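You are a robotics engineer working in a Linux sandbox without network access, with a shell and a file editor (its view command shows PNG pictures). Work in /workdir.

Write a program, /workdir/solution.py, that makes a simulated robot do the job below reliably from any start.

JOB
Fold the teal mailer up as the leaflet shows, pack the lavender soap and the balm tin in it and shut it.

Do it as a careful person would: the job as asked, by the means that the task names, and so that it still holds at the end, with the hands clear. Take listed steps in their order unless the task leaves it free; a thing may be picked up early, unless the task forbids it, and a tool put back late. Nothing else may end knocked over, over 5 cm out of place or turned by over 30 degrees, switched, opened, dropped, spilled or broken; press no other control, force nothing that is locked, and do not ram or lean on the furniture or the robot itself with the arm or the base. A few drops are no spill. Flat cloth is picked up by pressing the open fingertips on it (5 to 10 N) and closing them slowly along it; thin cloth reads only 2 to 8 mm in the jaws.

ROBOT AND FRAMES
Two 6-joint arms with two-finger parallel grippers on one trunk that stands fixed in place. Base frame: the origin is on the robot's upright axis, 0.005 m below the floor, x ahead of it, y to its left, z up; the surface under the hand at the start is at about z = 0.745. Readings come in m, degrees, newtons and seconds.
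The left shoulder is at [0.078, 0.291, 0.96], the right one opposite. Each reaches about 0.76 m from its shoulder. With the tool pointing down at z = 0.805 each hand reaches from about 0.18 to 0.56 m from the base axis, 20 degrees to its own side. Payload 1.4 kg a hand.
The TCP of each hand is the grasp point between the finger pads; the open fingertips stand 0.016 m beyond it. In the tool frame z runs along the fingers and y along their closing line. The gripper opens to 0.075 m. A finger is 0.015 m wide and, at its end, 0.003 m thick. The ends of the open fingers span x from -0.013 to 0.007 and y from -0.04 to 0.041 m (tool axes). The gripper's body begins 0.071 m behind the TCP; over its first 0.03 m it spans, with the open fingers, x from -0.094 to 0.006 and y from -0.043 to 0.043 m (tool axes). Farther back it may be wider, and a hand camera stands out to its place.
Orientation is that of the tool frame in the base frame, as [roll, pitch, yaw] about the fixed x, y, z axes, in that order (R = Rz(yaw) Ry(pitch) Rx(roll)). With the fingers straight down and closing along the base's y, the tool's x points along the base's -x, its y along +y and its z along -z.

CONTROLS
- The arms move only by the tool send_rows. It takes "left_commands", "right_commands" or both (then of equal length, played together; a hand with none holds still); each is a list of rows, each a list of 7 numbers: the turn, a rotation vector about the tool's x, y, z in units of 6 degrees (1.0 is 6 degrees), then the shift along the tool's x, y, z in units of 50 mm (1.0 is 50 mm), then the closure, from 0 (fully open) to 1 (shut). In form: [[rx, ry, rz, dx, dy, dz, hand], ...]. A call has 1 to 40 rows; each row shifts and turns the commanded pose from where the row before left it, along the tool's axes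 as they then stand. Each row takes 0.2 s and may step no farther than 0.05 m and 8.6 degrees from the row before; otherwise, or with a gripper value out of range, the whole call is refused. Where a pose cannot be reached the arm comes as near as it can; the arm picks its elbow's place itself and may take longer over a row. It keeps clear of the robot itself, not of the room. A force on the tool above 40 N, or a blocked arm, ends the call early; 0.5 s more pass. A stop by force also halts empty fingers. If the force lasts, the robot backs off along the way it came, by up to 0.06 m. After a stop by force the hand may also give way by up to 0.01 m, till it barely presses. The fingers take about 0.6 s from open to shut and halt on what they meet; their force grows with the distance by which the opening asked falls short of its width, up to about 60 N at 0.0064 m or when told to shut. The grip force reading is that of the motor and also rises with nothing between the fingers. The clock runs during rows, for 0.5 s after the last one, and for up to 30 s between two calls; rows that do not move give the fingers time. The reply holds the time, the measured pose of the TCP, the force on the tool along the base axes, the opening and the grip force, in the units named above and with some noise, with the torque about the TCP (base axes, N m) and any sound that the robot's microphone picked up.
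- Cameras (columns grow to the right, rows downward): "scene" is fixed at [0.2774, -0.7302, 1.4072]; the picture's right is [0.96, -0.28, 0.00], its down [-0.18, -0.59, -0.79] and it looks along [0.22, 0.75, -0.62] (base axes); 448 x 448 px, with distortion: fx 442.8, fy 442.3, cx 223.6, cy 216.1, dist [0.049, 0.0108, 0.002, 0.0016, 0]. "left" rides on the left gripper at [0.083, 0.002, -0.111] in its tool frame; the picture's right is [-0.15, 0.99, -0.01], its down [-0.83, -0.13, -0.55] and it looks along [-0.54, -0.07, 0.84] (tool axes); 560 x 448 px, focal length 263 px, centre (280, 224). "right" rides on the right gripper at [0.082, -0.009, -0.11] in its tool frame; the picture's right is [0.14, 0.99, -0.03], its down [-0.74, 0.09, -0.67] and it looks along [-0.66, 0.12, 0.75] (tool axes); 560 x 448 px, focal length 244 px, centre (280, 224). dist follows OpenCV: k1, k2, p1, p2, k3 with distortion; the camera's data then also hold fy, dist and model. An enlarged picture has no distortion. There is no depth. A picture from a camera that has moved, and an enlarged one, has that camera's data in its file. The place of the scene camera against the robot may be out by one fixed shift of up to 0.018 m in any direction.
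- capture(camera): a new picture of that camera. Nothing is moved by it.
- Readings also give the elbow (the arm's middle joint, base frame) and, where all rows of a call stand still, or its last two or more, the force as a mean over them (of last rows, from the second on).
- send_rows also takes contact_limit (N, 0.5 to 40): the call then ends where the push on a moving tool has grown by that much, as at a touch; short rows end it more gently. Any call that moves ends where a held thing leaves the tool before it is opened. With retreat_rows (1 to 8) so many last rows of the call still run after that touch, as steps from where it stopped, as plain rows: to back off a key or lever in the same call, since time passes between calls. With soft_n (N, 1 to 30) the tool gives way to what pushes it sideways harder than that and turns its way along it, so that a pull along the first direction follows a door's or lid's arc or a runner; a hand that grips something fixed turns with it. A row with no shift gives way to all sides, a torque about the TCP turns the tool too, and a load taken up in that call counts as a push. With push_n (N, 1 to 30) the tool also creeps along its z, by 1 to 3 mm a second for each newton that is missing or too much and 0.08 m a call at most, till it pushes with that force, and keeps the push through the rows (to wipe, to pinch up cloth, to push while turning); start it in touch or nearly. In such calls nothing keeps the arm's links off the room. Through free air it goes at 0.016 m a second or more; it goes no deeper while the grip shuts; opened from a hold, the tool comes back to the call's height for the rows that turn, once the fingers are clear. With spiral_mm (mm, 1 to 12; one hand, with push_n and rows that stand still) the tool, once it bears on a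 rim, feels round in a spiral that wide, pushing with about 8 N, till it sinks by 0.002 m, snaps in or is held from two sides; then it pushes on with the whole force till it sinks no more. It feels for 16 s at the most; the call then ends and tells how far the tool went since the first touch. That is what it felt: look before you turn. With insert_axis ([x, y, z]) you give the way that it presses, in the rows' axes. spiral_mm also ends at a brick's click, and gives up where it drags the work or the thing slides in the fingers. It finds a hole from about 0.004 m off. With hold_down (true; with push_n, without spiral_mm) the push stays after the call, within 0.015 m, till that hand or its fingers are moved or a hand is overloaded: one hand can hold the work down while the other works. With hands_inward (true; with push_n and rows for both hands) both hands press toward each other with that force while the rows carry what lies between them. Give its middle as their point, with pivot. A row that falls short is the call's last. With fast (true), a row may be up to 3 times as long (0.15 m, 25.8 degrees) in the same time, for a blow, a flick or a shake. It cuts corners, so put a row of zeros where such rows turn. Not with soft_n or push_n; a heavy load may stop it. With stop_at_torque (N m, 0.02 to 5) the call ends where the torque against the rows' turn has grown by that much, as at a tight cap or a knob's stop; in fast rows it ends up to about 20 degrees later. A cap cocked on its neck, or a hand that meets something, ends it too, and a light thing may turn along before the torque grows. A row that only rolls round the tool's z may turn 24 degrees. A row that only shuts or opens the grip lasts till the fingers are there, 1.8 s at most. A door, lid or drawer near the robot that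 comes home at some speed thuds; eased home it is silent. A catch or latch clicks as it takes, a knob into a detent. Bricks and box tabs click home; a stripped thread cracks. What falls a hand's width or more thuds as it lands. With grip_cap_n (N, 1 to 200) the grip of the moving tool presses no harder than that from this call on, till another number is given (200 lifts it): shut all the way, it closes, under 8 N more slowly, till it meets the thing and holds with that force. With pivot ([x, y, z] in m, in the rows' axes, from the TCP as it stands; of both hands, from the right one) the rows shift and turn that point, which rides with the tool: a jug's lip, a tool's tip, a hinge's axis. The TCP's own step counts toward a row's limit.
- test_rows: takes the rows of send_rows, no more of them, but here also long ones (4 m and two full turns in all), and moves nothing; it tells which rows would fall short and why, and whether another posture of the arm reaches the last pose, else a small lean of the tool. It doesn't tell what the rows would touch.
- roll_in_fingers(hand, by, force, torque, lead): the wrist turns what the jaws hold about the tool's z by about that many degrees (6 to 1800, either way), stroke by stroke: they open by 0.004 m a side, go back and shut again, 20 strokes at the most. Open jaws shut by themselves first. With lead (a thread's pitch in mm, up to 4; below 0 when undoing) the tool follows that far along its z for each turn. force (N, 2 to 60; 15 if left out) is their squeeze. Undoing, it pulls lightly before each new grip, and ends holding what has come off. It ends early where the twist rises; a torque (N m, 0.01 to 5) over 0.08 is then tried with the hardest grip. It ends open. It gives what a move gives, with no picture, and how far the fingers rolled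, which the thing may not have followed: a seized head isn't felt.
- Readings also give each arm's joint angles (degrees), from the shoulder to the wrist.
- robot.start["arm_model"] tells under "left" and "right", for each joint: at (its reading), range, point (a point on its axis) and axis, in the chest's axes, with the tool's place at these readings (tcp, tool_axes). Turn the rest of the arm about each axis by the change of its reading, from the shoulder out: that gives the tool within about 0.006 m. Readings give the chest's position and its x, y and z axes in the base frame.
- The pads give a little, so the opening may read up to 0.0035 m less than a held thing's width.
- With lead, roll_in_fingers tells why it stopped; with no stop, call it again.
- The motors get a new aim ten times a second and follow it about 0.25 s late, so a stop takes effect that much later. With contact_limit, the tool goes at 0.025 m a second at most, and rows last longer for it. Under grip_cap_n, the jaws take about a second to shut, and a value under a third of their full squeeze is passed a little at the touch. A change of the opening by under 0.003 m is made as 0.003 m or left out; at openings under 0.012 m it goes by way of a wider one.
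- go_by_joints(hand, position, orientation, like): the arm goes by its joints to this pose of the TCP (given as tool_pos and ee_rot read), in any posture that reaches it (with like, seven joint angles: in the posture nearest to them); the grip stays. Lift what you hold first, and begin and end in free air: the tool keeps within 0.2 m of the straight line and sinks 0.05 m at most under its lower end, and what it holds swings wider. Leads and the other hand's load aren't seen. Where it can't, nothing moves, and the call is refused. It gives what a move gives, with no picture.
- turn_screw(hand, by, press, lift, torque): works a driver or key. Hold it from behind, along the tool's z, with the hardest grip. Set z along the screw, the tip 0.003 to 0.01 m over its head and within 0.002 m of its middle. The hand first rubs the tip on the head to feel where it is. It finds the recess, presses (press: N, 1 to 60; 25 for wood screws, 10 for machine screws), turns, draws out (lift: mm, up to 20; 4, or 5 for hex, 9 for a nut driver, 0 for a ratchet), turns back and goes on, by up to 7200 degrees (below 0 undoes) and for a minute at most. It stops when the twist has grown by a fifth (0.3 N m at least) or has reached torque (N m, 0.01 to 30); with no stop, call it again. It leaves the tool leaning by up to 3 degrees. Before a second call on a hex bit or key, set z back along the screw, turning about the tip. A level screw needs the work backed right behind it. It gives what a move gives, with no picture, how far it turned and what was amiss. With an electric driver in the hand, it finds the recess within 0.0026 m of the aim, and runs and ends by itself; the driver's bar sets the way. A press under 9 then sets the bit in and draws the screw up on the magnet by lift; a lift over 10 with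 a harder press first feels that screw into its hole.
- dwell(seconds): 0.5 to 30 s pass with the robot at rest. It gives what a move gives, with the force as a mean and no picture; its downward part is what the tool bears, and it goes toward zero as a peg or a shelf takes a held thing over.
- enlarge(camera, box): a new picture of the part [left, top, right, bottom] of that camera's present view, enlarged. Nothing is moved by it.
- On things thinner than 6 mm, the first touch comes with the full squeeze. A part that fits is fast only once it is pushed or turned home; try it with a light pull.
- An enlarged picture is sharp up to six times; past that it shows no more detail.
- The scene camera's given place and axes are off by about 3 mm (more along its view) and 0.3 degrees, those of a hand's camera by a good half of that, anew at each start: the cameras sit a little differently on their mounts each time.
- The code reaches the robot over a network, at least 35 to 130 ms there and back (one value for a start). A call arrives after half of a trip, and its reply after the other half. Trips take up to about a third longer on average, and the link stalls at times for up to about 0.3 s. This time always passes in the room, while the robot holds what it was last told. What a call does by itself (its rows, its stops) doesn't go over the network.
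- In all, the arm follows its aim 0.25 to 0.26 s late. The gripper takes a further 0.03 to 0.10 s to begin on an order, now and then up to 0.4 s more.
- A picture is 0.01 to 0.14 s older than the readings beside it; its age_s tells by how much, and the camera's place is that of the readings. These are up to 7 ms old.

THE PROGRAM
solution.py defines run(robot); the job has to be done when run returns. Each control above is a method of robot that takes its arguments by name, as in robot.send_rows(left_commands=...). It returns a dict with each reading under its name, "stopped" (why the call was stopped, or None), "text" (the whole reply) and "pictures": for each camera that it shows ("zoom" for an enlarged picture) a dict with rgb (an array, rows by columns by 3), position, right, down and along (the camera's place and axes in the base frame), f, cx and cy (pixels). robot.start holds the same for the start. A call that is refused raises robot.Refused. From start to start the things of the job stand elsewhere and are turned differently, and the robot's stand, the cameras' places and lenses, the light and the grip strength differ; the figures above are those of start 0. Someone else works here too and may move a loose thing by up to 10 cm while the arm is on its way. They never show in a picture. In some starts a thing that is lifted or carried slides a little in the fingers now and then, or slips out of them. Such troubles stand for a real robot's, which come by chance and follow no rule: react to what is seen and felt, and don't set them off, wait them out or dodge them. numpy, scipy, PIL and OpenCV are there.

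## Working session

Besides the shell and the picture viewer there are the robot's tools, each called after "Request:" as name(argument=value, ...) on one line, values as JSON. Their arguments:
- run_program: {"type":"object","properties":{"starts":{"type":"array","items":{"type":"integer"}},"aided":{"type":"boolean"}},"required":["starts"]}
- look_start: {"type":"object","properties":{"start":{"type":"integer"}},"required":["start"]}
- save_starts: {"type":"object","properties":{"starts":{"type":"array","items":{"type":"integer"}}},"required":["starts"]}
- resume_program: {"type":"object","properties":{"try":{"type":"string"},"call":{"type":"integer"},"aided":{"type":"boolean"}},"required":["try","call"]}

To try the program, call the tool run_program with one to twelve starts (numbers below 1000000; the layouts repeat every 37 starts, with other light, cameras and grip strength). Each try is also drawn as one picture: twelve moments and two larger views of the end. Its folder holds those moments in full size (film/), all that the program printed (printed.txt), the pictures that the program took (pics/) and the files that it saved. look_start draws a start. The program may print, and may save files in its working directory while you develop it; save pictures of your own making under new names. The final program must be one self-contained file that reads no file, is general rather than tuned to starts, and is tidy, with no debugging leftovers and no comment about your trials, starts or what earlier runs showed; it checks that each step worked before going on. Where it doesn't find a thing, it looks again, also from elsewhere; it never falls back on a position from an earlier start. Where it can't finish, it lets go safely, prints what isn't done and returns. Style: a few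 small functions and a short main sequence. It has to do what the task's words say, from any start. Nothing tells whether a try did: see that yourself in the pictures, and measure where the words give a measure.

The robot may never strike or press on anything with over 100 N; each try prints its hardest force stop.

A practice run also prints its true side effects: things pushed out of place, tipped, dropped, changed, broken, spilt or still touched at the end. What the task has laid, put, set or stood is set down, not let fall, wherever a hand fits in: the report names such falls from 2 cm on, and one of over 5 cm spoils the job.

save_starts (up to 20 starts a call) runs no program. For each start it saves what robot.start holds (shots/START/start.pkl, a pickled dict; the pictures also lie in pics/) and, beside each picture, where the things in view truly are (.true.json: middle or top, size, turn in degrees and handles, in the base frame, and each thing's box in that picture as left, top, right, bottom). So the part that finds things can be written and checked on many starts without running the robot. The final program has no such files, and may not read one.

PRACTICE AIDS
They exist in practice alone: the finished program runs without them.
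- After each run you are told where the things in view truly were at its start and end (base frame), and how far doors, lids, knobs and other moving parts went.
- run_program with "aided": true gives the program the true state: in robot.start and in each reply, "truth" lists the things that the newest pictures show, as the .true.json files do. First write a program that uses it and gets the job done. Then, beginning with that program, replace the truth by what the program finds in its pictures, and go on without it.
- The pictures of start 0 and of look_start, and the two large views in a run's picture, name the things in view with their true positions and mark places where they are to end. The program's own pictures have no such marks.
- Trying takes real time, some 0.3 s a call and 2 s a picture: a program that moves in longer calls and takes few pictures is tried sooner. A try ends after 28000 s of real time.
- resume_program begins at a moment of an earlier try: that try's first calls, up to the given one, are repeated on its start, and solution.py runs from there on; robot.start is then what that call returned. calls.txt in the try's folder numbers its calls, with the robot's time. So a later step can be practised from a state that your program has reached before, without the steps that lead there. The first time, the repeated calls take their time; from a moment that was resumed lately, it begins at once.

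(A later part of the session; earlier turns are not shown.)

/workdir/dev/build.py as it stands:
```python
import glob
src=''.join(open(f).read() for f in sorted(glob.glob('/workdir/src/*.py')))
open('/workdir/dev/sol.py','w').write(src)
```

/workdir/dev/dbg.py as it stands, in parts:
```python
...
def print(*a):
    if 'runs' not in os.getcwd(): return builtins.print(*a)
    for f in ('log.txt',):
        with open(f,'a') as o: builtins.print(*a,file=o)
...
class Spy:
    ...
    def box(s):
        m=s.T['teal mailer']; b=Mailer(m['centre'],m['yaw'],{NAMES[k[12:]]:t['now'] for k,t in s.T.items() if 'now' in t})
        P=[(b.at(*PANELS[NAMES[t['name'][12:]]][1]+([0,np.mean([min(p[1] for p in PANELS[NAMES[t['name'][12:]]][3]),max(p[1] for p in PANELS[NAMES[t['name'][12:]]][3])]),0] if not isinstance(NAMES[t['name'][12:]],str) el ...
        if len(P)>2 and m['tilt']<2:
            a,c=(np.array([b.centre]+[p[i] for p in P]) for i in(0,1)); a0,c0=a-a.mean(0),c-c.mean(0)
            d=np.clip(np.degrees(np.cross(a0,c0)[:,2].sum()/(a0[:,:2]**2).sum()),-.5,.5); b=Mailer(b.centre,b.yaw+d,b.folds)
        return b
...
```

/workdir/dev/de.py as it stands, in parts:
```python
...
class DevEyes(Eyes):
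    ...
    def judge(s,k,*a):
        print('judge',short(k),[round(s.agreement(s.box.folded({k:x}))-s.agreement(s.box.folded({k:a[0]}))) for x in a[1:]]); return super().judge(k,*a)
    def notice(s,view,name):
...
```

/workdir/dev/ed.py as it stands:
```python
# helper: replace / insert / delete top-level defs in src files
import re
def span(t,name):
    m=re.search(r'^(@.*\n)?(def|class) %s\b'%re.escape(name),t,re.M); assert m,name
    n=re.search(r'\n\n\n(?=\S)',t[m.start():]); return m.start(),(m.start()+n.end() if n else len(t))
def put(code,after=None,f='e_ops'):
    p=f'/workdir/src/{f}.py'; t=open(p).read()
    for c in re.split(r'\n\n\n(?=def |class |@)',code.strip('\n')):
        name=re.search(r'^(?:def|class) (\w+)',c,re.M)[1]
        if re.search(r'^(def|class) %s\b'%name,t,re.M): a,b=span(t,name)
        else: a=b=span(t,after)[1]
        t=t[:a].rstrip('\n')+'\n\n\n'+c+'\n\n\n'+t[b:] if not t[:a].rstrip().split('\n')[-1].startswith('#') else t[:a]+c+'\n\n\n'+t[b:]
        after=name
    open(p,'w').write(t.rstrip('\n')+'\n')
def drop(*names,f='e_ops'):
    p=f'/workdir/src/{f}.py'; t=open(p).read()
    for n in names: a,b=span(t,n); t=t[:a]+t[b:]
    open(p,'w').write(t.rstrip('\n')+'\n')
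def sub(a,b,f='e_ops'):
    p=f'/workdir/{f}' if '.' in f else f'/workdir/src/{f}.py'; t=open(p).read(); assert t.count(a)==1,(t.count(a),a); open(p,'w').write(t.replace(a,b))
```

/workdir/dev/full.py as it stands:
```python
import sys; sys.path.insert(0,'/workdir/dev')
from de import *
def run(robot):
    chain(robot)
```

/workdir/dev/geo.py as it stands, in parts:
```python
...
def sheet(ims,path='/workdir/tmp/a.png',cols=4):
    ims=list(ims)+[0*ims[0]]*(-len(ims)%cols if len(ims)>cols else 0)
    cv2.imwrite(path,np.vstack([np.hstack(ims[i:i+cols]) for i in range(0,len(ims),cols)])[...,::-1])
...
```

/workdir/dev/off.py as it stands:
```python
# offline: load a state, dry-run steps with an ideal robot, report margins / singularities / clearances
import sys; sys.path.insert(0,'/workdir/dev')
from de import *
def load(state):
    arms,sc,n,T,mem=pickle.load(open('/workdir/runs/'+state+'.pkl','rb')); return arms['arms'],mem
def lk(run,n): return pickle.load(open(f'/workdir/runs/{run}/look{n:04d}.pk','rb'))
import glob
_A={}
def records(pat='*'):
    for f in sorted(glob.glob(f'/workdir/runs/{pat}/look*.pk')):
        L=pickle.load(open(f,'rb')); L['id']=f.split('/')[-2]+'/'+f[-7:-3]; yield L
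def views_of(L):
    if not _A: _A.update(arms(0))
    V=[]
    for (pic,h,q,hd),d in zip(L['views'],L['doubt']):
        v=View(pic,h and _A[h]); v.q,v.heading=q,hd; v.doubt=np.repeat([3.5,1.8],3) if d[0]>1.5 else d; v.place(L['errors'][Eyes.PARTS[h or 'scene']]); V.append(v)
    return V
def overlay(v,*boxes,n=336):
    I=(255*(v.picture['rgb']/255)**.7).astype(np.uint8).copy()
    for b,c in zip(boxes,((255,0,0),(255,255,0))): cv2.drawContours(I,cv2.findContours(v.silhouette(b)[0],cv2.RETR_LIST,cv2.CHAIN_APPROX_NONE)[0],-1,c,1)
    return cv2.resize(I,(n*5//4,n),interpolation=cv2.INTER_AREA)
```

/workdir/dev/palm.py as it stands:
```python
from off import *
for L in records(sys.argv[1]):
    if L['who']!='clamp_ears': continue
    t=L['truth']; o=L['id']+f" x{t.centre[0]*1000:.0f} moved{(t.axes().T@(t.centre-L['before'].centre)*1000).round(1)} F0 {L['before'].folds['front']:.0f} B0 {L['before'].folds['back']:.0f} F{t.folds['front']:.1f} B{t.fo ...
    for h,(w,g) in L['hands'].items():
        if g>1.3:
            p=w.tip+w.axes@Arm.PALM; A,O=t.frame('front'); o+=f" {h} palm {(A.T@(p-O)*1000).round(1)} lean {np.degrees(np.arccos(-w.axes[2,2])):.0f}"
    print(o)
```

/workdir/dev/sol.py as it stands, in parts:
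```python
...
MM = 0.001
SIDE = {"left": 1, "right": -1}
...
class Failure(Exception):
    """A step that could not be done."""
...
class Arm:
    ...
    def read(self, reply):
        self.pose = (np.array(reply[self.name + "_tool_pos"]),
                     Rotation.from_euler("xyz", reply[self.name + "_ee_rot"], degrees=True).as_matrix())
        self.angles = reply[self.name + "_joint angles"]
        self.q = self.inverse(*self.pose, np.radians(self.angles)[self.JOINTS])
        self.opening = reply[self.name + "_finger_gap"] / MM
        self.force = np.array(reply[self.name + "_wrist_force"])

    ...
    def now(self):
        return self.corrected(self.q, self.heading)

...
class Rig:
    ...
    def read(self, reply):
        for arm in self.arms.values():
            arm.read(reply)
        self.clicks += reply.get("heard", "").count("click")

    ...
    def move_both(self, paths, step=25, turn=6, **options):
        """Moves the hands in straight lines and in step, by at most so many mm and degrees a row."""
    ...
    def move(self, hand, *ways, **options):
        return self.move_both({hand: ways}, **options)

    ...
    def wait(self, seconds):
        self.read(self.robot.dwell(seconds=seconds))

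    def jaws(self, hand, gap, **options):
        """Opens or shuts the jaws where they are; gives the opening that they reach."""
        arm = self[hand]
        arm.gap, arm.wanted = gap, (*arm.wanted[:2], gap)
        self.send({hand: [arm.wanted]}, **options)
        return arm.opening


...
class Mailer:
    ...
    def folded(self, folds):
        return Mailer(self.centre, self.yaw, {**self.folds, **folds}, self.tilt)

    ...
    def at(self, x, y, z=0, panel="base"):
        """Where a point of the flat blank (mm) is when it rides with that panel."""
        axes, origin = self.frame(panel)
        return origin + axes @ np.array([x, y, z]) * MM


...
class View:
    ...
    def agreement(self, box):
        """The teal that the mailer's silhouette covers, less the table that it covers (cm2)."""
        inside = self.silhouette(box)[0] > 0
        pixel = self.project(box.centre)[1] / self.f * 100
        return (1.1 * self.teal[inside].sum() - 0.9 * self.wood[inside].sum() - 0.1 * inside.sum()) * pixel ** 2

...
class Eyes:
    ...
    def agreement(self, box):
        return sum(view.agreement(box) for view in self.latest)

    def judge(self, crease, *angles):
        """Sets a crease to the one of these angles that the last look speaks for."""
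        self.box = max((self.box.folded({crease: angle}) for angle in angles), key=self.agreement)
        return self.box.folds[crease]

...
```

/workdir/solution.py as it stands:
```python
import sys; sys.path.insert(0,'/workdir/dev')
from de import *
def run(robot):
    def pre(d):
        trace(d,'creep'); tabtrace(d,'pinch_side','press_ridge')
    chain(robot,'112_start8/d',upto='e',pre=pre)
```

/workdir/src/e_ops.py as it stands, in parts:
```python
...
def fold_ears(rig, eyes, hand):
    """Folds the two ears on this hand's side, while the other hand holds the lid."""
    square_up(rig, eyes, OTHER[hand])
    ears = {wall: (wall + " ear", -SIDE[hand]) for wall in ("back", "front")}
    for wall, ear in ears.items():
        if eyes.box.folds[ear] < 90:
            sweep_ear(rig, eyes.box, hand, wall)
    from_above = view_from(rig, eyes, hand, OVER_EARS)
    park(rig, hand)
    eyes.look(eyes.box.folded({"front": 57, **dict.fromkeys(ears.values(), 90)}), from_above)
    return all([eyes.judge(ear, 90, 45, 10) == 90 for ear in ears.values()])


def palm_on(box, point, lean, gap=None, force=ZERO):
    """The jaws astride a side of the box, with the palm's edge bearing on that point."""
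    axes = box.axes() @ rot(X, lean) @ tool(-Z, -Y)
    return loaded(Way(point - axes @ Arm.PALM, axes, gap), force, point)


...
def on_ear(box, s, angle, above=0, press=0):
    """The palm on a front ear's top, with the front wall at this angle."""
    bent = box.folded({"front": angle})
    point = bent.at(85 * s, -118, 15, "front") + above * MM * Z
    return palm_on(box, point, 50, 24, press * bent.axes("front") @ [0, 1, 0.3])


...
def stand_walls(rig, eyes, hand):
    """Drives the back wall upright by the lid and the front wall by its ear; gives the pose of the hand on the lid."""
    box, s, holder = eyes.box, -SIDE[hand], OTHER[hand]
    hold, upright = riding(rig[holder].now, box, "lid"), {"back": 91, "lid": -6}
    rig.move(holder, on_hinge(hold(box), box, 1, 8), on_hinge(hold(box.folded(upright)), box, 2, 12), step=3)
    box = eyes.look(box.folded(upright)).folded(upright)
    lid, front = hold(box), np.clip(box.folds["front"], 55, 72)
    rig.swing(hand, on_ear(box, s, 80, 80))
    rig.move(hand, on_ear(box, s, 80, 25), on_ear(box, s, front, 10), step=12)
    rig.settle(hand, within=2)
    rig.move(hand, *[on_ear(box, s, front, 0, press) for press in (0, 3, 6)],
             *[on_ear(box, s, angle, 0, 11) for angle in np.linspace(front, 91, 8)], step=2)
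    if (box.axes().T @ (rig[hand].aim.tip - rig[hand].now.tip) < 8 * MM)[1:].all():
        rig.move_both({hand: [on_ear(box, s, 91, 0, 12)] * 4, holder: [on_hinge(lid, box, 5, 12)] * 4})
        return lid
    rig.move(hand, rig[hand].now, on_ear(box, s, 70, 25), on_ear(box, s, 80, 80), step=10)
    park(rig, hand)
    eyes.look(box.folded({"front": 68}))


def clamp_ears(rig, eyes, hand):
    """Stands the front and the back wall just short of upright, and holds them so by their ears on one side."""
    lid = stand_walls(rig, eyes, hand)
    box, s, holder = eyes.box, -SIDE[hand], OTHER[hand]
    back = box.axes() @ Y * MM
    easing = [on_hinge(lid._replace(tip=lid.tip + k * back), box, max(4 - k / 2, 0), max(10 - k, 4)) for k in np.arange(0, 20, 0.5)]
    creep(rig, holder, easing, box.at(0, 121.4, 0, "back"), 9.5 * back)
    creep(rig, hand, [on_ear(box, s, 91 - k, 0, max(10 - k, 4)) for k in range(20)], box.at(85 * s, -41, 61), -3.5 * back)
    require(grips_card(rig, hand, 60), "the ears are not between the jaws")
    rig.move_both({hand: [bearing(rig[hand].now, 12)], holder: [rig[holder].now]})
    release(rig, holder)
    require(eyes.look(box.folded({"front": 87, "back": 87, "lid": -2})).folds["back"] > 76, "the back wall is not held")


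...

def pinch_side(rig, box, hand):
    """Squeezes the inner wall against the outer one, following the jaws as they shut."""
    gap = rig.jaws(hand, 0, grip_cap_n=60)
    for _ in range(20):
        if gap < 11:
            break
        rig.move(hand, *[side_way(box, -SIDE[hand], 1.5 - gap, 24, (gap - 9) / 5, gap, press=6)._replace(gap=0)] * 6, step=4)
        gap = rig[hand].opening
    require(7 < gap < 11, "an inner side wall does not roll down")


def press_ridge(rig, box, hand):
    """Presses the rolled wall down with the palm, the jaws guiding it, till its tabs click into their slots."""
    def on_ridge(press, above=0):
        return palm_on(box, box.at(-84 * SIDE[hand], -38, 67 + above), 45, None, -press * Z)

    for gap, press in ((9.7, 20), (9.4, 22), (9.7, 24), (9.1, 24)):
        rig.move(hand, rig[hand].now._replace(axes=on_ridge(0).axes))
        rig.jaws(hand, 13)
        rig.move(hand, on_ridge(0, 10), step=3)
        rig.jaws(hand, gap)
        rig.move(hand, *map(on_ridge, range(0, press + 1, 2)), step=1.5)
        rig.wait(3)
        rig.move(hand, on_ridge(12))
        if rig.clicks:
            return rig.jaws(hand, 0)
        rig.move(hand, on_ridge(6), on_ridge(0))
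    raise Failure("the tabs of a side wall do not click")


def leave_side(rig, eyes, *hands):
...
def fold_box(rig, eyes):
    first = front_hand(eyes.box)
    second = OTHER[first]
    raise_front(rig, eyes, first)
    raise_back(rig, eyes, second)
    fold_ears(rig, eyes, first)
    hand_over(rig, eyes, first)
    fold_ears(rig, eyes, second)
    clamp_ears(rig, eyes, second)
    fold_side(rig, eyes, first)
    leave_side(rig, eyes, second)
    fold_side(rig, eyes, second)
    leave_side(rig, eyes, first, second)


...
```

```bash
cd /workdir && dev/py - <<'E'
from ed import *
sub('''        """Sets a crease to the one of these angles that the last look speaks for."""
        self.box = max((self.box.folded({crease: angle}) for angle in angles), key=self.agreement)
''','''        """A crease's angle: one of these if the last look clearly speaks for it, else the expected one."""
        other = max((self.box.folded({crease: angle}) for angle in angles), key=self.agreement)
        if self.agreement(other) > self.agreement(self.box) + 3:
            self.box = other
''','d_eyes')
sub('eyes.judge(ear, 90, 45, 10)','eyes.judge(ear, 40, 20, 0)','e_ops')
sub('bent.at(85 * s, -118, 15, "front")','bent.at(85 * s, -118, 10, "front")','e_ops')
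sub('np.linspace(front, 91, 8)','np.linspace(front, 96, 8)','e_ops')
sub('[on_ear(box, s, 91, 0, 12)] * 4','[on_ear(box, s, 96, 0, 12)] * 4','e_ops')
sub('[on_ear(box, s, 91 - k, 0, max(10 - k, 4)) for k in range(20)], box.at(85 * s, -41, 61), -3.5 * back)','[on_ear(box, s, 94 - k, 0, max(10 - k, 4)) for k in np.arange(0, 24, 0.6)], box.at(85 * s, -44, 61),\n          -2.5 * back)','e_ops')
sub('rig[hand].now.tip) < 8 * MM)[1:].all():','rig[hand].now.tip) / MM < [99, 13, 8]).all():','e_ops')
put('''
def on_ridge(box, hand, press, above=0):
    return palm_on(box, box.at(-84 * SIDE[hand], -38, 67 + above), 45, None, -press * Z)
''',after='pinch_side')
put('''
def press_ridge(rig, box, hand):
    """Presses the rolled wall down with the palm, the jaws guiding it, till its tabs click into their slots."""
    for gap, most in ((9.7, 20), (9.4, 22), (9.7, 24), (9.1, 24)):
        rig.move(hand, rig[hand].now._replace(axes=on_ridge(box, hand, 0).axes))
        rig.jaws(hand, 13)
        rig.move(hand, on_ridge(box, hand, 0, 10), step=3)
        rig.jaws(hand, gap)
        rig.move(hand, *[on_ridge(box, hand, press) for press in range(0, most + 1, 2)], step=1.5)
        rig.wait(3)
        rig.move(hand, on_ridge(box, hand, 12))
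        if rig.clicks:
            return rig.jaws(hand, 0)
        rig.move(hand, on_ridge(box, hand, 6), on_ridge(box, hand, 0))
    raise Failure("the tabs of a side wall do not click")
''')
put('''
def seat_sides(rig, box):
    """Presses both rolled walls fully home."""
    for hand in SIDE:
        rig.move(hand, on_ridge(box, hand, 6), on_ridge(box, hand, 0))
        rig.jaws(hand, 13)
    rig.move_both({hand: [on_ridge(box, hand, press) for press in (*range(0, 20, 2), *[20] * 8, 14, 7, 0)] for hand in SIDE})
''',after='press_ridge')
sub('''    leave_side(rig, eyes, first, second)''','''    seat_sides(rig, eyes.box)
    leave_side(rig, eyes, first, second)''','e_ops')
E
python3 - <<'E'
import re
t=open('/workdir/dev/de.py').read()
t=t.replace("s.agreement(s.box.folded({k:a[0]}))) for x in a[1:]]","s.agreement(s.box)) for x in a[:2]]")
open('/workdir/dev/de.py','w').write(t)
E
python3 dev/build.py && cp dev/full.py solution.py; grep -n "on_ear(box, s, 96" src/e_ops.py
```

```text
373:        rig.move_both({hand: [on_ear(box, s, 96, 0, 12)] * 4, holder: [on_hinge(lid, box, 5, 12)] * 4})
```

Request:
run_program(starts=[16,17,18,19,4,9], aided=true)

```text
start 16: the program ran to its end; ended at 642 s after 499 calls; force stops 0; side effects: none; picture: runs/114_start16/film.png
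truly, at the start (base frame, m): teal mailer middle [0.448, 0.0, 0.741], turned -49.0 degrees; lavender soap middle [0.511, -0.287, 0.75], turned 152.0 degrees; teal mailer inside top [0.451, 0.002, 0.743], turned -49.0 degrees; balm tin middle [0.555, 0.397, 0.749], turned 72.0 degrees; teal mailer front wall middle [0.381, -0.059, 0.741], turned to 0.0 degrees (shut 90.0, open 0.0); teal mailer left front ear middle [0.309, 0.025, 0.741], turned to -0.0 degrees (shut 90.0, open 0.0); teal mailer right front ear middle [0.454, -0.141, 0.741], turned to -0.0 degrees (shut 90.0, open 0.0); teal mailer left outer wall middle [0.368, 0.091, 0.741], turned to -0.0 degrees (shut 90.0, open 0.0); teal mailer right outer wall middle [0.527, -0.091, 0.741], turned to -0.0 degrees (shut 90.0, open 0.0); teal mailer left wall top middle [0.344, 0.118, 0.741], turned to -0.0 degrees (shut 90.0, open 0.0); teal mailer right wall top middle [0.551, -0.118, 0.741], turned to 0.0 degrees (shut 90.0, open 0.0); teal mailer left inner wall middle [0.321, 0.144, 0.741], turned to 0.0 degrees (shut 90.0, open 0.0); teal mailer back wall middle [0.515, 0.059, 0.741], turned to -0.0 degrees (shut 90.0, open 0.0); teal mailer right inner wall middle [0.574, -0.145, 0.741], turned to 0.0 degrees (shut 90.0, open 0.0); teal mailer left back ear middle [0.441, 0.14, 0.741], turned to 0.0 degrees (shut 90.0, open 0.0); teal mailer right back ear middle [0.586, -0.025, 0.741], turned to 0.0 degrees (shut 90.0, open 0.0)
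truly, at the end (base frame, m): teal mailer left wall top middle [0.364, 0.076, 0.806], turned to 90.4 degrees (shut 90.0, open 0.0); teal mailer left outer wall middle [0.363, 0.079, 0.774], turned to 89.6 degrees (shut 90.0, open 0.0); teal mailer left inner wall middle [0.365, 0.072, 0.774], turned to 89.0 degrees (shut 90.0, open 0.0); teal mailer left lid wing middle [0.368, 0.067, 0.78], turned to 92.8 degrees (shut 90.0, open 0.0); teal mailer right wall top middle [0.421, -0.085, 0.806], turned to 90.5 degrees (shut 90.0, open 0.0); teal mailer right outer wall middle [0.422, -0.088, 0.774], turned to 89.6 degrees (shut 90.0, open 0.0); teal mailer right inner wall middle [0.419, -0.081, 0.774], turned to 88.8 degrees (shut 90.0, open 0.0); teal mailer right lid wing middle [0.417, -0.072, 0.781], turned to 103.2 degrees (shut 90.0, open 0.0); teal mailer front wall middle [0.339, -0.024, 0.774], turned to 89.3 degrees (shut 90.0, open 0.0); teal mailer tuck flap middle [0.342, -0.023, 0.773], turned to 88.3 degrees (shut 90.0, open 0.0); teal mailer lid middle [0.393, -0.005, 0.804], turned to 91.3 degrees (shut 90.0, open 0.0); teal mailer back wall middle [0.445, 0.014, 0.774], turned to 91.1 degrees (shut 90.0, open 0.0)
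truly, parts that move: teal mailer front wall turns from 90 (shut) to 0 (open) degrees: 0 at the start, 0 to 92.4 on the way, 89.3 at the end; teal mailer left front ear turns from 90 (shut) to 0 (open) degrees: -0 at the start, -1.2 to 172 on the way, 89.5 at the end; teal mailer right front ear turns from 90 (shut) to 0 (open) degrees: -0 at the start, -1.2 to 172 on the way, 89.5 at the end; teal mailer left outer wall turns from 90 (shut) to 0 (open) degrees: -0 at the start, -2 to 90.4 on the way, 89.6 at the end; teal mailer right outer wall turns from 90 (shut) to 0 (open) degrees: -0 at the start, -0 to 90.4 on the way, 89.6 at the end; teal mailer left wall top turns from 90 (shut) to 0 (open) degrees: -0 at the start, -0 to 99.1 on the way, 90.4 at the end; teal mailer right wall top turns from 90 (shut) to 0 (open) degrees: 0 at the start, 0 to 99 on the way, 90.5 at the end; teal mailer left inner wall turns from 90 (shut) to 0 (open) degrees: 0 at the start, 0 to 108.3 on the way, 89 at the end

start 17: the program ran to its end; ended at 650 s after 515 calls; force stops 0; side effects: none; picture: runs/114_start17/film.png
truly, at the start (base frame, m): teal mailer middle [0.504, 0.068, 0.749], turned 175.0 degrees; lavender soap middle [0.298, -0.403, 0.759], turned 141.0 degrees; teal mailer inside top [0.503, 0.064, 0.751], turned 175.0 degrees; balm tin middle [0.366, 0.314, 0.756], turned 39.0 degrees; teal mailer right inner wall middle [0.312, 0.084, 0.749], turned to 0.0 degrees (shut 90.0, open 0.0); teal mailer right wall top middle [0.347, 0.081, 0.749], turned to 0.0 degrees (shut 90.0, open 0.0); teal mailer right outer wall middle [0.383, 0.078, 0.749], turned to -0.0 degrees (shut 90.0, open 0.0); teal mailer right front ear middle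 [0.401, 0.164, 0.749], turned to -0.0 degrees (shut 90.0, open 0.0); teal mailer right back ear middle [0.387, -0.01, 0.749], turned to 0.0 degrees (shut 90.0, open 0.0); teal mailer right lid wing middle [0.388, -0.1, 0.749], turned to 0.0 degrees (shut 90.0, open 0.0); teal mailer front wall middle [0.511, 0.156, 0.749], turned to 0.0 degrees (shut 90.0, open 0.0); teal mailer tuck flap middle [0.482, -0.191, 0.749], turned to -0.0 degrees (shut 90.0, open 0.0); teal mailer lid middle [0.489, -0.108, 0.749], turned to -0.0 degrees (shut 90.0, open 0.0); teal mailer back wall middle [0.496, -0.021, 0.749], turned to -0.0 degrees (shut 90.0, open 0.0); teal mailer left front ear middle [0.621, 0.146, 0.749], turned to -0.0 degrees (shut 90.0, open 0.0); teal mailer left lid wing middle [0.59, -0.116, 0.749], turned to 0.0 degrees (shut 90.0, open 0.0)
truly, at the end (base frame, m): teal mailer left wall top middle [0.362, 0.074, 0.814], turned to 88.3 degrees (shut 90.0, open 0.0); teal mailer left outer wall middle [0.361, 0.077, 0.782], turned to 89.6 degrees (shut 90.0, open 0.0); teal mailer right wall top middle [0.423, -0.085, 0.814], turned to 89.6 degrees (shut 90.0, open 0.0); teal mailer left inner wall middle [0.364, 0.071, 0.783], turned to 91.1 degrees (shut 90.0, open 0.0); teal mailer right outer wall middle [0.424, -0.088, 0.782], turned to 89.6 degrees (shut 90.0, open 0.0); teal mailer right inner wall middle [0.422, -0.081, 0.782], turned to 89.7 degrees (shut 90.0, open 0.0); teal mailer right lid wing middle [0.419, -0.072, 0.789], turned to 103.2 degrees (shut 90.0, open 0.0); teal mailer front wall middle [0.34, -0.026, 0.781], turned to 89.2 degrees (shut 90.0, open 0.0); teal mailer lid middle [0.393, -0.005, 0.812], turned to 91.3 degrees (shut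 90.0, open 0.0); teal mailer back wall middle [0.445, 0.015, 0.782], turned to 91.2 degrees (shut 90.0, open 0.0)
truly, parts that move: teal mailer right inner wall turns from 90 (shut) to 0 (open) degrees: 0 at the start, 0 to 105.6 on the way, 89.7 at the end; teal mailer right wall top turns from 90 (shut) to 0 (open) degrees: 0 at the start, 0 to 99.3 on the way, 89.6 at the end; teal mailer right outer wall turns from 90 (shut) to 0 (open) degrees: -0 at the start, -0 to 90.4 on the way, 89.6 at the end; teal mailer right front ear turns from 90 (shut) to 0 (open) degrees: -0 at the start, -1.1 to 172 on the way, 89.5 at the end; teal mailer right back ear turns from 90 (shut) to 0 (open) degrees: 0 at the start, -1.3 to 172 on the way, 89.5 at the end; teal mailer right lid wing turns from 90 (shut) to 0 (open) degrees: 0 at the start, 0 to 172 on the way, 103.2 at the end; teal mailer front wall turns from 90 (shut) to 0 (open) degrees: 0 at the start, 0 to 92.4 on the way, 89.2 at the end; teal mailer tuck flap turns from 90 (shut) to 0 (open) degrees: -0 at the start, -1.2 to 103.8 on the way, 88.4 at the end

start 18: the program ran to its end; ended at 691 s after 511 calls; force stops 0; side effects: none; picture: runs/114_start18/film.png
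truly, at the start (base frame, m): teal mailer middle [0.438, -0.179, 0.747], turned 3.0 degrees; lavender soap middle [0.4, 0.192, 0.758], turned -157.0 degrees; teal mailer inside top [0.437, -0.175, 0.749], turned 3.0 degrees; balm tin middle [0.37, -0.457, 0.755], turned -112.0 degrees; teal mailer left front ear middle [0.333, -0.272, 0.747], turned to -0.0 degrees (shut 90.0, open 0.0); teal mailer left wall top middle [0.281, -0.187, 0.747], turned to -0.0 degrees (shut 90.0, open 0.0); teal mailer left outer wall middle [0.317, -0.185, 0.747], turned to -0.0 degrees (shut 90.0, open 0.0); teal mailer left inner wall middle [0.246, -0.189, 0.747], turned to -0.0 degrees (shut 90.0, open 0.0); teal mailer front wall middle [0.442, -0.267, 0.747], turned to 0.0 degrees (shut 90.0, open 0.0); teal mailer left back ear middle [0.323, -0.097, 0.747], turned to 0.0 degrees (shut 90.0, open 0.0); teal mailer back wall middle [0.433, -0.09, 0.747], turned to -0.0 degrees (shut 90.0, open 0.0); teal mailer left lid wing middle [0.327, -0.008, 0.747], turned to 0.0 degrees (shut 90.0, open 0.0); teal mailer right front ear middle [0.552, -0.26, 0.747], turned to -0.0 degrees (shut 90.0, open 0.0); teal mailer right outer wall middle [0.558, -0.172, 0.747], turned to -0.0 degrees (shut 90.0, open 0.0); teal mailer lid middle [0.428, -0.003, 0.747], turned to -0.0 degrees (shut 90.0, open 0.0); teal mailer tuck flap middle [0.423, 0.081, 0.747], turned to -0.0 degrees (shut 90.0, open 0.0)
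truly, at the end (base frame, m): teal mailer middle [0.399, -0.006, 0.747], turned -70.0 degrees; teal mailer left wall top middle [0.369, 0.074, 0.812], turned to 89.8 degrees (shut 90.0, open 0.0); teal mailer left outer wall middle [0.368, 0.077, 0.78], turned to 89.6 degrees (shut 90.0, open 0.0); teal mailer right wall top middle [0.428, -0.086, 0.812], turned to 88.1 degrees (shut 90.0, open 0.0); teal mailer left inner wall middle [0.37, 0.07, 0.78], turned to 89.5 degrees (shut 90.0, open 0.0); teal mailer left lid wing middle [0.373, 0.065, 0.786], turned to 92.8 degrees (shut 90.0, open 0.0); teal mailer right outer wall middle [0.429, -0.089, 0.78], turned to 89.6 degrees (shut 90.0, open 0.0); teal mailer right inner wall middle [0.427, -0.083, 0.781], turned to 91.3 degrees (shut 90.0, open 0.0); teal mailer front wall middle [0.345, -0.026, 0.779], turned to 89.2 degrees (shut 90.0, open 0.0); teal mailer tuck flap middle [0.348, -0.025, 0.779], turned to 88.4 degrees (shut 90.0, open 0.0); teal mailer lid middle [0.399, -0.006, 0.81], turned to 91.3 degrees (shut 90.0, open 0.0); teal mailer back wall middle [0.451, 0.013, 0.78], turned to 91.2 degrees (shut 90.0, open 0.0)
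truly, parts that move: teal mailer left front ear turns from 90 (shut) to 0 (open) degrees: -0 at the start, -1.2 to 172 on the way, 89.5 at the end; teal mailer left wall top turns from 90 (shut) to 0 (open) degrees: -0 at the start, -0 to 99.5 on the way, 89.8 at the end; teal mailer left outer wall turns from 90 (shut) to 0 (open) degrees: -0 at the start, -0 to 90.4 on the way, 89.6 at the end; teal mailer left inner wall turns from 90 (shut) to 0 (open) degrees: -0 at the start, -0 to 106.7 on the way, 89.5 at the end; teal mailer front wall turns from 90 (shut) to 0 (open) degrees: 0 at the start, 0 to 92.4 on the way, 89.2 at the end; teal mailer left back ear turns from 90 (shut) to 0 (open) degrees: 0 at the start, -1.4 to 172 on the way, 89.5 at the end; teal mailer back wall turns from 90 (shut) to 0 (open) degrees: -0 at the start, -0.6 to 110.2 on the way, 91.2 at the end; teal mailer left lid wing turns from 90 (shut) to 0 (open) degrees: 0 at the start, 0 to 172 on the way, 92.8 at the end

start 19: the program ran to its end; ended at 705 s after 524 calls; force stops 0; side effects: none; picture: runs/114_start19/film.png
truly, at the start (base frame, m): teal mailer middle [0.405, -0.096, 0.741], turned -113.0 degrees; lavender soap middle [0.359, 0.233, 0.751], turned 75.0 degrees; teal mailer inside top [0.408, -0.098, 0.742], turned -113.0 degrees; balm tin middle [0.345, -0.371, 0.749], turned 57.0 degrees; teal mailer left front ear middle [0.367, 0.039, 0.741], turned to -0.0 degrees (shut 90.0, open 0.0); teal mailer front wall middle [0.323, -0.061, 0.741], turned to 0.0 degrees (shut 90.0, open 0.0); teal mailer left outer wall middle [0.452, 0.015, 0.741], turned to -0.0 degrees (shut 90.0, open 0.0); teal mailer right front ear middle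 [0.281, -0.163, 0.741], turned to -0.0 degrees (shut 90.0, open 0.0); teal mailer left wall top middle [0.466, 0.048, 0.741], turned to 0.0 degrees (shut 90.0, open 0.0); teal mailer left inner wall middle [0.48, 0.081, 0.741], turned to 0.0 degrees (shut 90.0, open 0.0); teal mailer right outer wall middle [0.357, -0.208, 0.741], turned to -0.0 degrees (shut 90.0, open 0.0); teal mailer left back ear middle [0.528, -0.029, 0.741], turned to 0.0 degrees (shut 90.0, open 0.0); teal mailer back wall middle [0.487, -0.131, 0.741], turned to -0.0 degrees (shut 90.0, open 0.0); teal mailer right wall top middle [0.343, -0.241, 0.741], turned to 0.0 degrees (shut 90.0, open 0.0); teal mailer right inner wall middle [0.33, -0.273, 0.741], turned to 0.0 degrees (shut 90.0, open 0.0); teal mailer right back ear middle [0.442, -0.232, 0.741], turned to 0.0 degrees (shut 90.0, open 0.0)
truly, at the end (base frame, m): teal mailer left wall top middle [0.356, 0.074, 0.806], turned to 89.5 degrees (shut 90.0, open 0.0); teal mailer right wall top middle [0.42, -0.084, 0.806], turned to 88.2 degrees (shut 90.0, open 0.0); teal mailer left outer wall middle [0.355, 0.077, 0.773], turned to 89.6 degrees (shut 90.0, open 0.0); teal mailer left inner wall middle [0.357, 0.071, 0.774], turned to 89.9 degrees (shut 90.0, open 0.0); teal mailer left lid wing middle [0.36, 0.066, 0.779], turned to 93.1 degrees (shut 90.0, open 0.0); teal mailer right outer wall middle [0.421, -0.087, 0.773], turned to 89.6 degrees (shut 90.0, open 0.0); teal mailer right inner wall middle [0.419, -0.08, 0.774], turned to 91.2 degrees (shut 90.0, open 0.0); teal mailer front wall middle [0.335, -0.026, 0.773], turned to 89.2 degrees (shut 90.0, open 0.0); teal mailer lid middle [0.388, -0.005, 0.803], turned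 to 91.3 degrees (shut 90.0, open 0.0); teal mailer back wall middle [0.44, 0.016, 0.773], turned to 91.2 degrees (shut 90.0, open 0.0)
truly, parts that move: teal mailer left front ear turns from 90 (shut) to 0 (open) degrees: -0 at the start, -1.2 to 172 on the way, 89.5 at the end; teal mailer front wall turns from 90 (shut) to 0 (open) degrees: 0 at the start, 0 to 92.4 on the way, 89.2 at the end; teal mailer left outer wall turns from 90 (shut) to 0 (open) degrees: -0 at the start, -0 to 90.4 on the way, 89.6 at the end; teal mailer right front ear turns from 90 (shut) to 0 (open) degrees: -0 at the start, -1.2 to 172 on the way, 89.5 at the end; teal mailer left wall top turns from 90 (shut) to 0 (open) degrees: 0 at the start, 0 to 98.6 on the way, 89.5 at the end; teal mailer left inner wall turns from 90 (shut) to 0 (open) degrees: 0 at the start, 0 to 102.6 on the way, 89.9 at the end; teal mailer right outer wall turns from 90 (shut) to 0 (open) degrees: -0 at the start, -0 to 90.4 on the way, 89.6 at the end; teal mailer left back ear turns from 90 (shut) to 0 (open) degrees: 0 at the start, -1.4 to 172 on the way, 89.5 at the end

start 4: the program ran to its end; ended at 663 s after 511 calls; force stops 0; side effects: none; picture: runs/114_start4/film.png
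truly, at the start (base frame, m): teal mailer middle [0.373, -0.005, 0.741], turned 58.0 degrees; lavender soap middle [0.335, -0.278, 0.75], turned 53.0 degrees; teal mailer inside top [0.369, -0.003, 0.742], turned 58.0 degrees; balm tin middle [0.356, 0.276, 0.749], turned -57.0 degrees; teal mailer right back ear middle [0.357, 0.134, 0.741], turned to 0.0 degrees (shut 90.0, open 0.0); teal mailer left front ear middle [0.388, -0.145, 0.741], turned to -0.0 degrees (shut 90.0, open 0.0); teal mailer left wall top middle [0.289, -0.138, 0.741], turned to 0.0 degrees (shut 90.0, open 0.0); teal mailer left inner wall middle [0.27, -0.168, 0.741], turned to 0.0 degrees (shut 90.0, open 0.0); teal mailer left outer wall middle [0.308, -0.108, 0.741], turned to -0.0 degrees (shut 90.0, open 0.0); teal mailer right lid wing middle [0.277, 0.174, 0.741], turned to 0.0 degrees (shut 90.0, open 0.0); teal mailer right outer wall middle [0.437, 0.097, 0.741], turned to -0.0 degrees (shut 90.0, open 0.0); teal mailer right wall top middle [0.456, 0.127, 0.741], turned to 0.0 degrees (shut 90.0, open 0.0); teal mailer right inner wall middle [0.475, 0.157, 0.741], turned to 0.0 degrees (shut 90.0, open 0.0); teal mailer back wall middle [0.297, 0.042, 0.741], turned to -0.0 degrees (shut 90.0, open 0.0); teal mailer lid middle [0.223, 0.089, 0.741], turned to -0.0 degrees (shut 90.0, open 0.0); teal mailer front wall middle [0.448, -0.053, 0.741], turned to 0.0 degrees (shut 90.0, open 0.0)
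truly, at the end (base frame, m): teal mailer left wall top middle [0.354, 0.076, 0.806], turned to 89.6 degrees (shut 90.0, open 0.0); teal mailer right front ear middle [0.389, -0.093, 0.772], turned to 89.5 degrees (shut 90.0, open 0.0); teal mailer right wall top middle [0.418, -0.081, 0.806], turned to 90.2 degrees (shut 90.0, open 0.0); teal mailer left outer wall middle [0.352, 0.079, 0.773], turned to 89.6 degrees (shut 90.0, open 0.0); teal mailer left inner wall middle [0.355, 0.073, 0.774], turned to 89.8 degrees (shut 90.0, open 0.0); teal mailer left lid wing middle [0.358, 0.067, 0.779], turned to 94.5 degrees (shut 90.0, open 0.0); teal mailer right outer wall middle [0.42, -0.084, 0.773], turned to 89.6 degrees (shut 90.0, open 0.0); teal mailer right inner wall middle [0.417, -0.078, 0.774], turned to 89.2 degrees (shut 90.0, open 0.0); teal mailer right lid wing middle [0.414, -0.068, 0.78], turned to 103.2 degrees (shut 90.0, open 0.0); teal mailer front wall middle [0.333, -0.024, 0.773], turned to 89.2 degrees (shut 90.0, open 0.0); teal mailer tuck flap middle [0.336, -0.023, 0.772], turned to 88.4 degrees (shut 90.0, open 0.0); teal mailer lid middle [0.386, -0.002, 0.803], turned to 91.3 degrees (shut 90.0, open 0.0); teal mailer back wall middle [0.438, 0.019, 0.773], turned to 91.2 degrees (shut 90.0, open 0.0)
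truly, parts that move: teal mailer right back ear turns from 90 (shut) to 0 (open) degrees: 0 at the start, -1.4 to 172 on the way, 89.5 at the end; teal mailer left front ear turns from 90 (shut) to 0 (open) degrees: -0 at the start, -1.2 to 172 on the way, 89.5 at the end; teal mailer left wall top turns from 90 (shut) to 0 (open) degrees: 0 at the start, 0 to 99.5 on the way, 89.6 at the end; teal mailer left inner wall turns from 90 (shut) to 0 (open) degrees: 0 at the start, 0 to 107 on the way, 89.8 at the end; teal mailer left outer wall turns from 90 (shut) to 0 (open) degrees: -0 at the start, -0 to 90.4 on the way, 89.6 at the end; teal mailer right lid wing turns from 90 (shut) to 0 (open) degrees: 0 at the start, 0 to 172 on the way, 103.2 at the end; teal mailer right outer wall turns from 90 (shut) to 0 (open) degrees: -0 at the start, -0 to 90.4 on the way, 89.6 at the end; teal mailer right wall top turns from 90 (shut) to 0 (open) degrees: 0 at the start, 0 to 99.3 on the way, 90.2 at the end

start 9: the program ran to its end; ended at 724 s after 554 calls; force stops 0; side effects: none; picture: runs/114_start9/film.png
truly, at the start (base frame, m): teal mailer middle [0.485, 0.068, 0.751], turned -70.0 degrees; lavender soap middle [0.592, -0.214, 0.761], turned -162.0 degrees; teal mailer inside top [0.489, 0.07, 0.752], turned -70.0 degrees; balm tin middle [0.588, 0.316, 0.758], turned 156.0 degrees; teal mailer left inner wall middle [0.418, 0.248, 0.751], turned to 0.0 degrees (shut 90.0, open 0.0); teal mailer left wall top middle [0.431, 0.215, 0.751], turned to 0.0 degrees (shut 90.0, open 0.0)
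truly, at the end (base frame, m): teal mailer middle [0.384, -0.005, 0.751], turned -70.0 degrees; teal mailer left wall top middle [0.354, 0.075, 0.816], turned to 88.5 degrees (shut 90.0, open 0.0); teal mailer left outer wall middle [0.353, 0.078, 0.783], turned to 89.6 degrees (shut 90.0, open 0.0); teal mailer right front ear middle [0.384, -0.095, 0.782], turned to 89.5 degrees (shut 90.0, open 0.0); teal mailer right wall top middle [0.414, -0.084, 0.816], turned to 88.3 degrees (shut 90.0, open 0.0); teal mailer left inner wall middle [0.356, 0.072, 0.784], turned to 90.9 degrees (shut 90.0, open 0.0); teal mailer left lid wing middle [0.359, 0.066, 0.789], turned to 94.3 degrees (shut 90.0, open 0.0); teal mailer right outer wall middle [0.415, -0.088, 0.783], turned to 89.6 degrees (shut 90.0, open 0.0); teal mailer right inner wall middle [0.412, -0.081, 0.784], turned to 91.1 degrees (shut 90.0, open 0.0); teal mailer right lid wing middle [0.41, -0.071, 0.79], turned to 103.2 degrees (shut 90.0, open 0.0); teal mailer front wall middle [0.331, -0.024, 0.783], turned to 89.2 degrees (shut 90.0, open 0.0); teal mailer tuck flap middle [0.333, -0.023, 0.782], turned to 88.3 degrees (shut 90.0, open 0.0); teal mailer lid middle [0.384, -0.004, 0.813], turned to 91.3 degrees (shut 90.0, open 0.0); teal mailer back wall middle [0.436, 0.015, 0.783], turned to 91.1 degrees (shut 90.0, open 0.0)
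truly, parts that move: teal mailer left inner wall turns from 90 (shut) to 0 (open) degrees: 0 at the start, 0 to 110.4 on the way, 90.9 at the end; teal mailer left wall top turns from 90 (shut) to 0 (open) degrees: 0 at the start, 0 to 99.2 on the way, 88.5 at the end; teal mailer left front ear turns from 90 (shut) to 0 (open) degrees: -0 at the start, -1.2 to 172 on the way, 89.5 at the end; teal mailer left outer wall turns from 90 (shut) to 0 (open) degrees: -0 at the start, -1.1 to 90.4 on the way, 89.6 at the end; teal mailer left back ear turns from 90 (shut) to 0 (open) degrees: 0 at the start, -1.4 to 172 on the way, 89.5 at the end; teal mailer right front ear turns from 90 (shut) to 0 (open) degrees: -0 at the start, -1.2 to 172 on the way, 89.5 at the end; teal mailer front wall turns from 90 (shut) to 0 (open) degrees: 0 at the start, 0 to 92.4 on the way, 89.2 at the end; teal mailer right inner wall turns from 90 (shut) to 0 (open) degrees: 0 at the start, 0 to 109.4 on the way, 91.1 at the end
```

```bash
cd /workdir && dev/sm 6; dev/py dev/palm.py '114*'
```

```text
=== 114_start4  a134 b169 c193 d256(F87 B88)** e329** f381 g430 h478 i495 j510 J  -4, -16 -6, -13 -5, -19 -6, -14
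 # 57 {'stopped': 'stopped in row 12 (left hand): the held thing left the tool'}
END [510] press_lid box[386 -3 741] y-68 soap[-39 -1 12] tin[22 -2 11] F89 B91 L91 T88 w+103 w-94 
=== 114_start9  a155 b191 c216 d276(F87 B86)** e353** f407 g473 h521 i538 j553 J  -1, -14 -1, -10 -2, -14 -1, -9
 # 344 {'stopped': 'stopped in row 1 (right hand): the held thing left the tool'}
 # 385 {'stopped': 'stopped in row 2 (left hand): the held thing left the tool'}
[526] turn_by_lid box[390 0 751] y-71 soap[-37 13 13] tin[26 4 10] F90 B91 w+172 w-94 | d[-0.5 6.5 0. ] dy1.0 
END [553] press_lid box[384 -5 751] y-70 soap[-37 7 13] tin[25 -1 10] F89 B91 L91 T88 w+103 w-94 
=== 114_start16  a127 b163 c188 d250(F87 B87)** e315** f363 g418 h466 i483 j498 J  -2, -14 -4, -9 0, -9 -2, -10
[177] take_flat_lid box[367 -47 741] y-13 F72 L16 o--2 | d[-0.8 1.2 0. ] dy-0.1 F92/72
END [498] press_lid box[392 -5 741] y-71 soap[-36 0 12] tin[26 5 11] F89 B91 L91 T88 w+103 w-93 
=== 114_start17  a116 b151 c176 d240(F86 B88)** e323** f376 g434 h482 i499 j514 J  -1, -12 -1, -5 -3, -13 -5, -9
 # 380 {'right hand out of reach, approached as far as the arm can': "row 2 (row 2: the arm would meet the robot's body; short by 0.009 m and 0.0 degrees)"}
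 # 383 {'right hand out of reach, approached as far as the arm can': "row 1 (row 1: the arm would meet the robot's body; short by 0.004 m and 0.0 degrees)"}
[464] fold_wings box[388 -3 749] y-82 soap[-26 1 13] tin[30 4 10] F89 B91 L6 w+172 | d[ 1.1 -6.5 0. ] dy-0.8 
END [514] press_lid box[393 -5 749] y-69 soap[-27 -1 13] tin[29 2 10] F89 B91 L91 T88 w+103 w-95 
=== 114_start18  a115 b149 c172 d234(F87 B88)** e316** f377 g431 h478 i495 j510 J  -1, -14 -1, -2 -6, -15 -1, 1
[181] square_up box[390 -2 747] y-90 F70 B81 L8 | d[-0.7 -0.9 0. ] dy0.1 F79/70 B84/81 L1/8
 # 320 {'left hand out of reach, approached as far as the arm can': "row 1 (row 1: the arm can't take that pose from this posture; short by 0.0 m and 4.0 degrees)"}
END [510] press_lid box[399 -6 747] y-70 soap[-33 0 14] tin[27 -4 11] F89 B91 L91 T88 w+103 w-93 
=== 114_start19  a130 b166 c190 d257(F86 B89)** e337** f392 g443 h491 i508 j523 J  -1, -11 -2, -10 -1, -11 -2, -6
END [523] press_lid box[388 -5 741] y-68 soap[-43 9 13] tin[24 -1 11] F89 B91 L91 T88 w+103 w-93 
114_start16/0292 x381 moved[-1.9  0.4  1. ] F0 57 B0 87 F86.9 B87.3 left palm [ -86.1 -116.9   14.7] lean 51
114_start17/0289 x378 moved[-0.4  1.   0. ] F0 59 B0 92 F85.6 B87.8 right palm [  87.7 -118.5   12.3] lean 50
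114_start18/0281 x389 moved[0.1 0.7 0. ] F0 57 B0 92 F86.9 B88.2 left palm [ -87.1 -117.7   11.6] lean 50
114_start19/0301 x378 moved[ 1.  -0.2  0. ] F0 57 B0 92 F86.2 B89.1 right palm [  85.  -115.8   12.8] lean 50
114_start4/0299 x383 moved[0.3 0.3 0. ] F0 57 B0 92 F87.2 B88.1 left palm [ -86.6 -117.    11.8] lean 51
114_start9/0317 x381 moved[ 0.2 -0.1  0. ] F0 57 B0 87 F87.1 B86.0 left palm [ -86.8 -117.8   15.2] lean 50
```

```bash
cd /workdir && cp -r src bak/src_114; dev/py - <<'E'
from off import *
ims=[]
for r,n in (('114_start18',234),('114_start17',240),('114_start4',256)):
    L=lk(r,n); V=views_of(L); t=L['truth']; ear=('front ear',-SIDE[V[3].arm.name])
    print([[round(v.agreement(t.folded({ear:a}))-v.agreement(t),1) for v in V] for a in (40,20,0)])
    v=V[3]; ims.append(overlay(v,t,t.folded({ear:20}),n=320))
    I=(255*(v.picture['rgb']/255)**.7).astype(np.uint8).copy(); I[v.wood]=(255,128,0); I[v.teal]=(0,255,255); ims.append(cv2.resize(I,(400,320)))
sheet(ims[::2]+ims[1::2],cols=3)
E
```

```text
[[np.float64(-0.0), np.float64(-0.1), np.float64(-1.5), np.float64(0.5)], [np.float64(-0.0), np.float64(-0.1), np.float64(0.0), np.float64(3.8)], [np.float64(-0.1), np.float64(-1.5), np.float64(-1.5), np.float64(-7.8)]]
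[[np.float64(-3.4), np.float64(-1.9), np.float64(0.3), np.float64(0.5)], [np.float64(-4.9), np.float64(-0.4), np.float64(0.3), np.float64(0.2)], [np.float64(-3.4), np.float64(-1.7), np.float64(-1.7), np.float64(-13.6)]]
[[np.float64(-4.1), np.float64(-0.2), np.float64(-1.6), np.float64(0.5)], [np.float64(-8.1), np.float64(-0.2), np.float64(-0.3), np.float64(-3.4)], [np.float64(-12.3), np.float64(-4.1), np.float64(-2.3), np.float64(-18.4)]]
```

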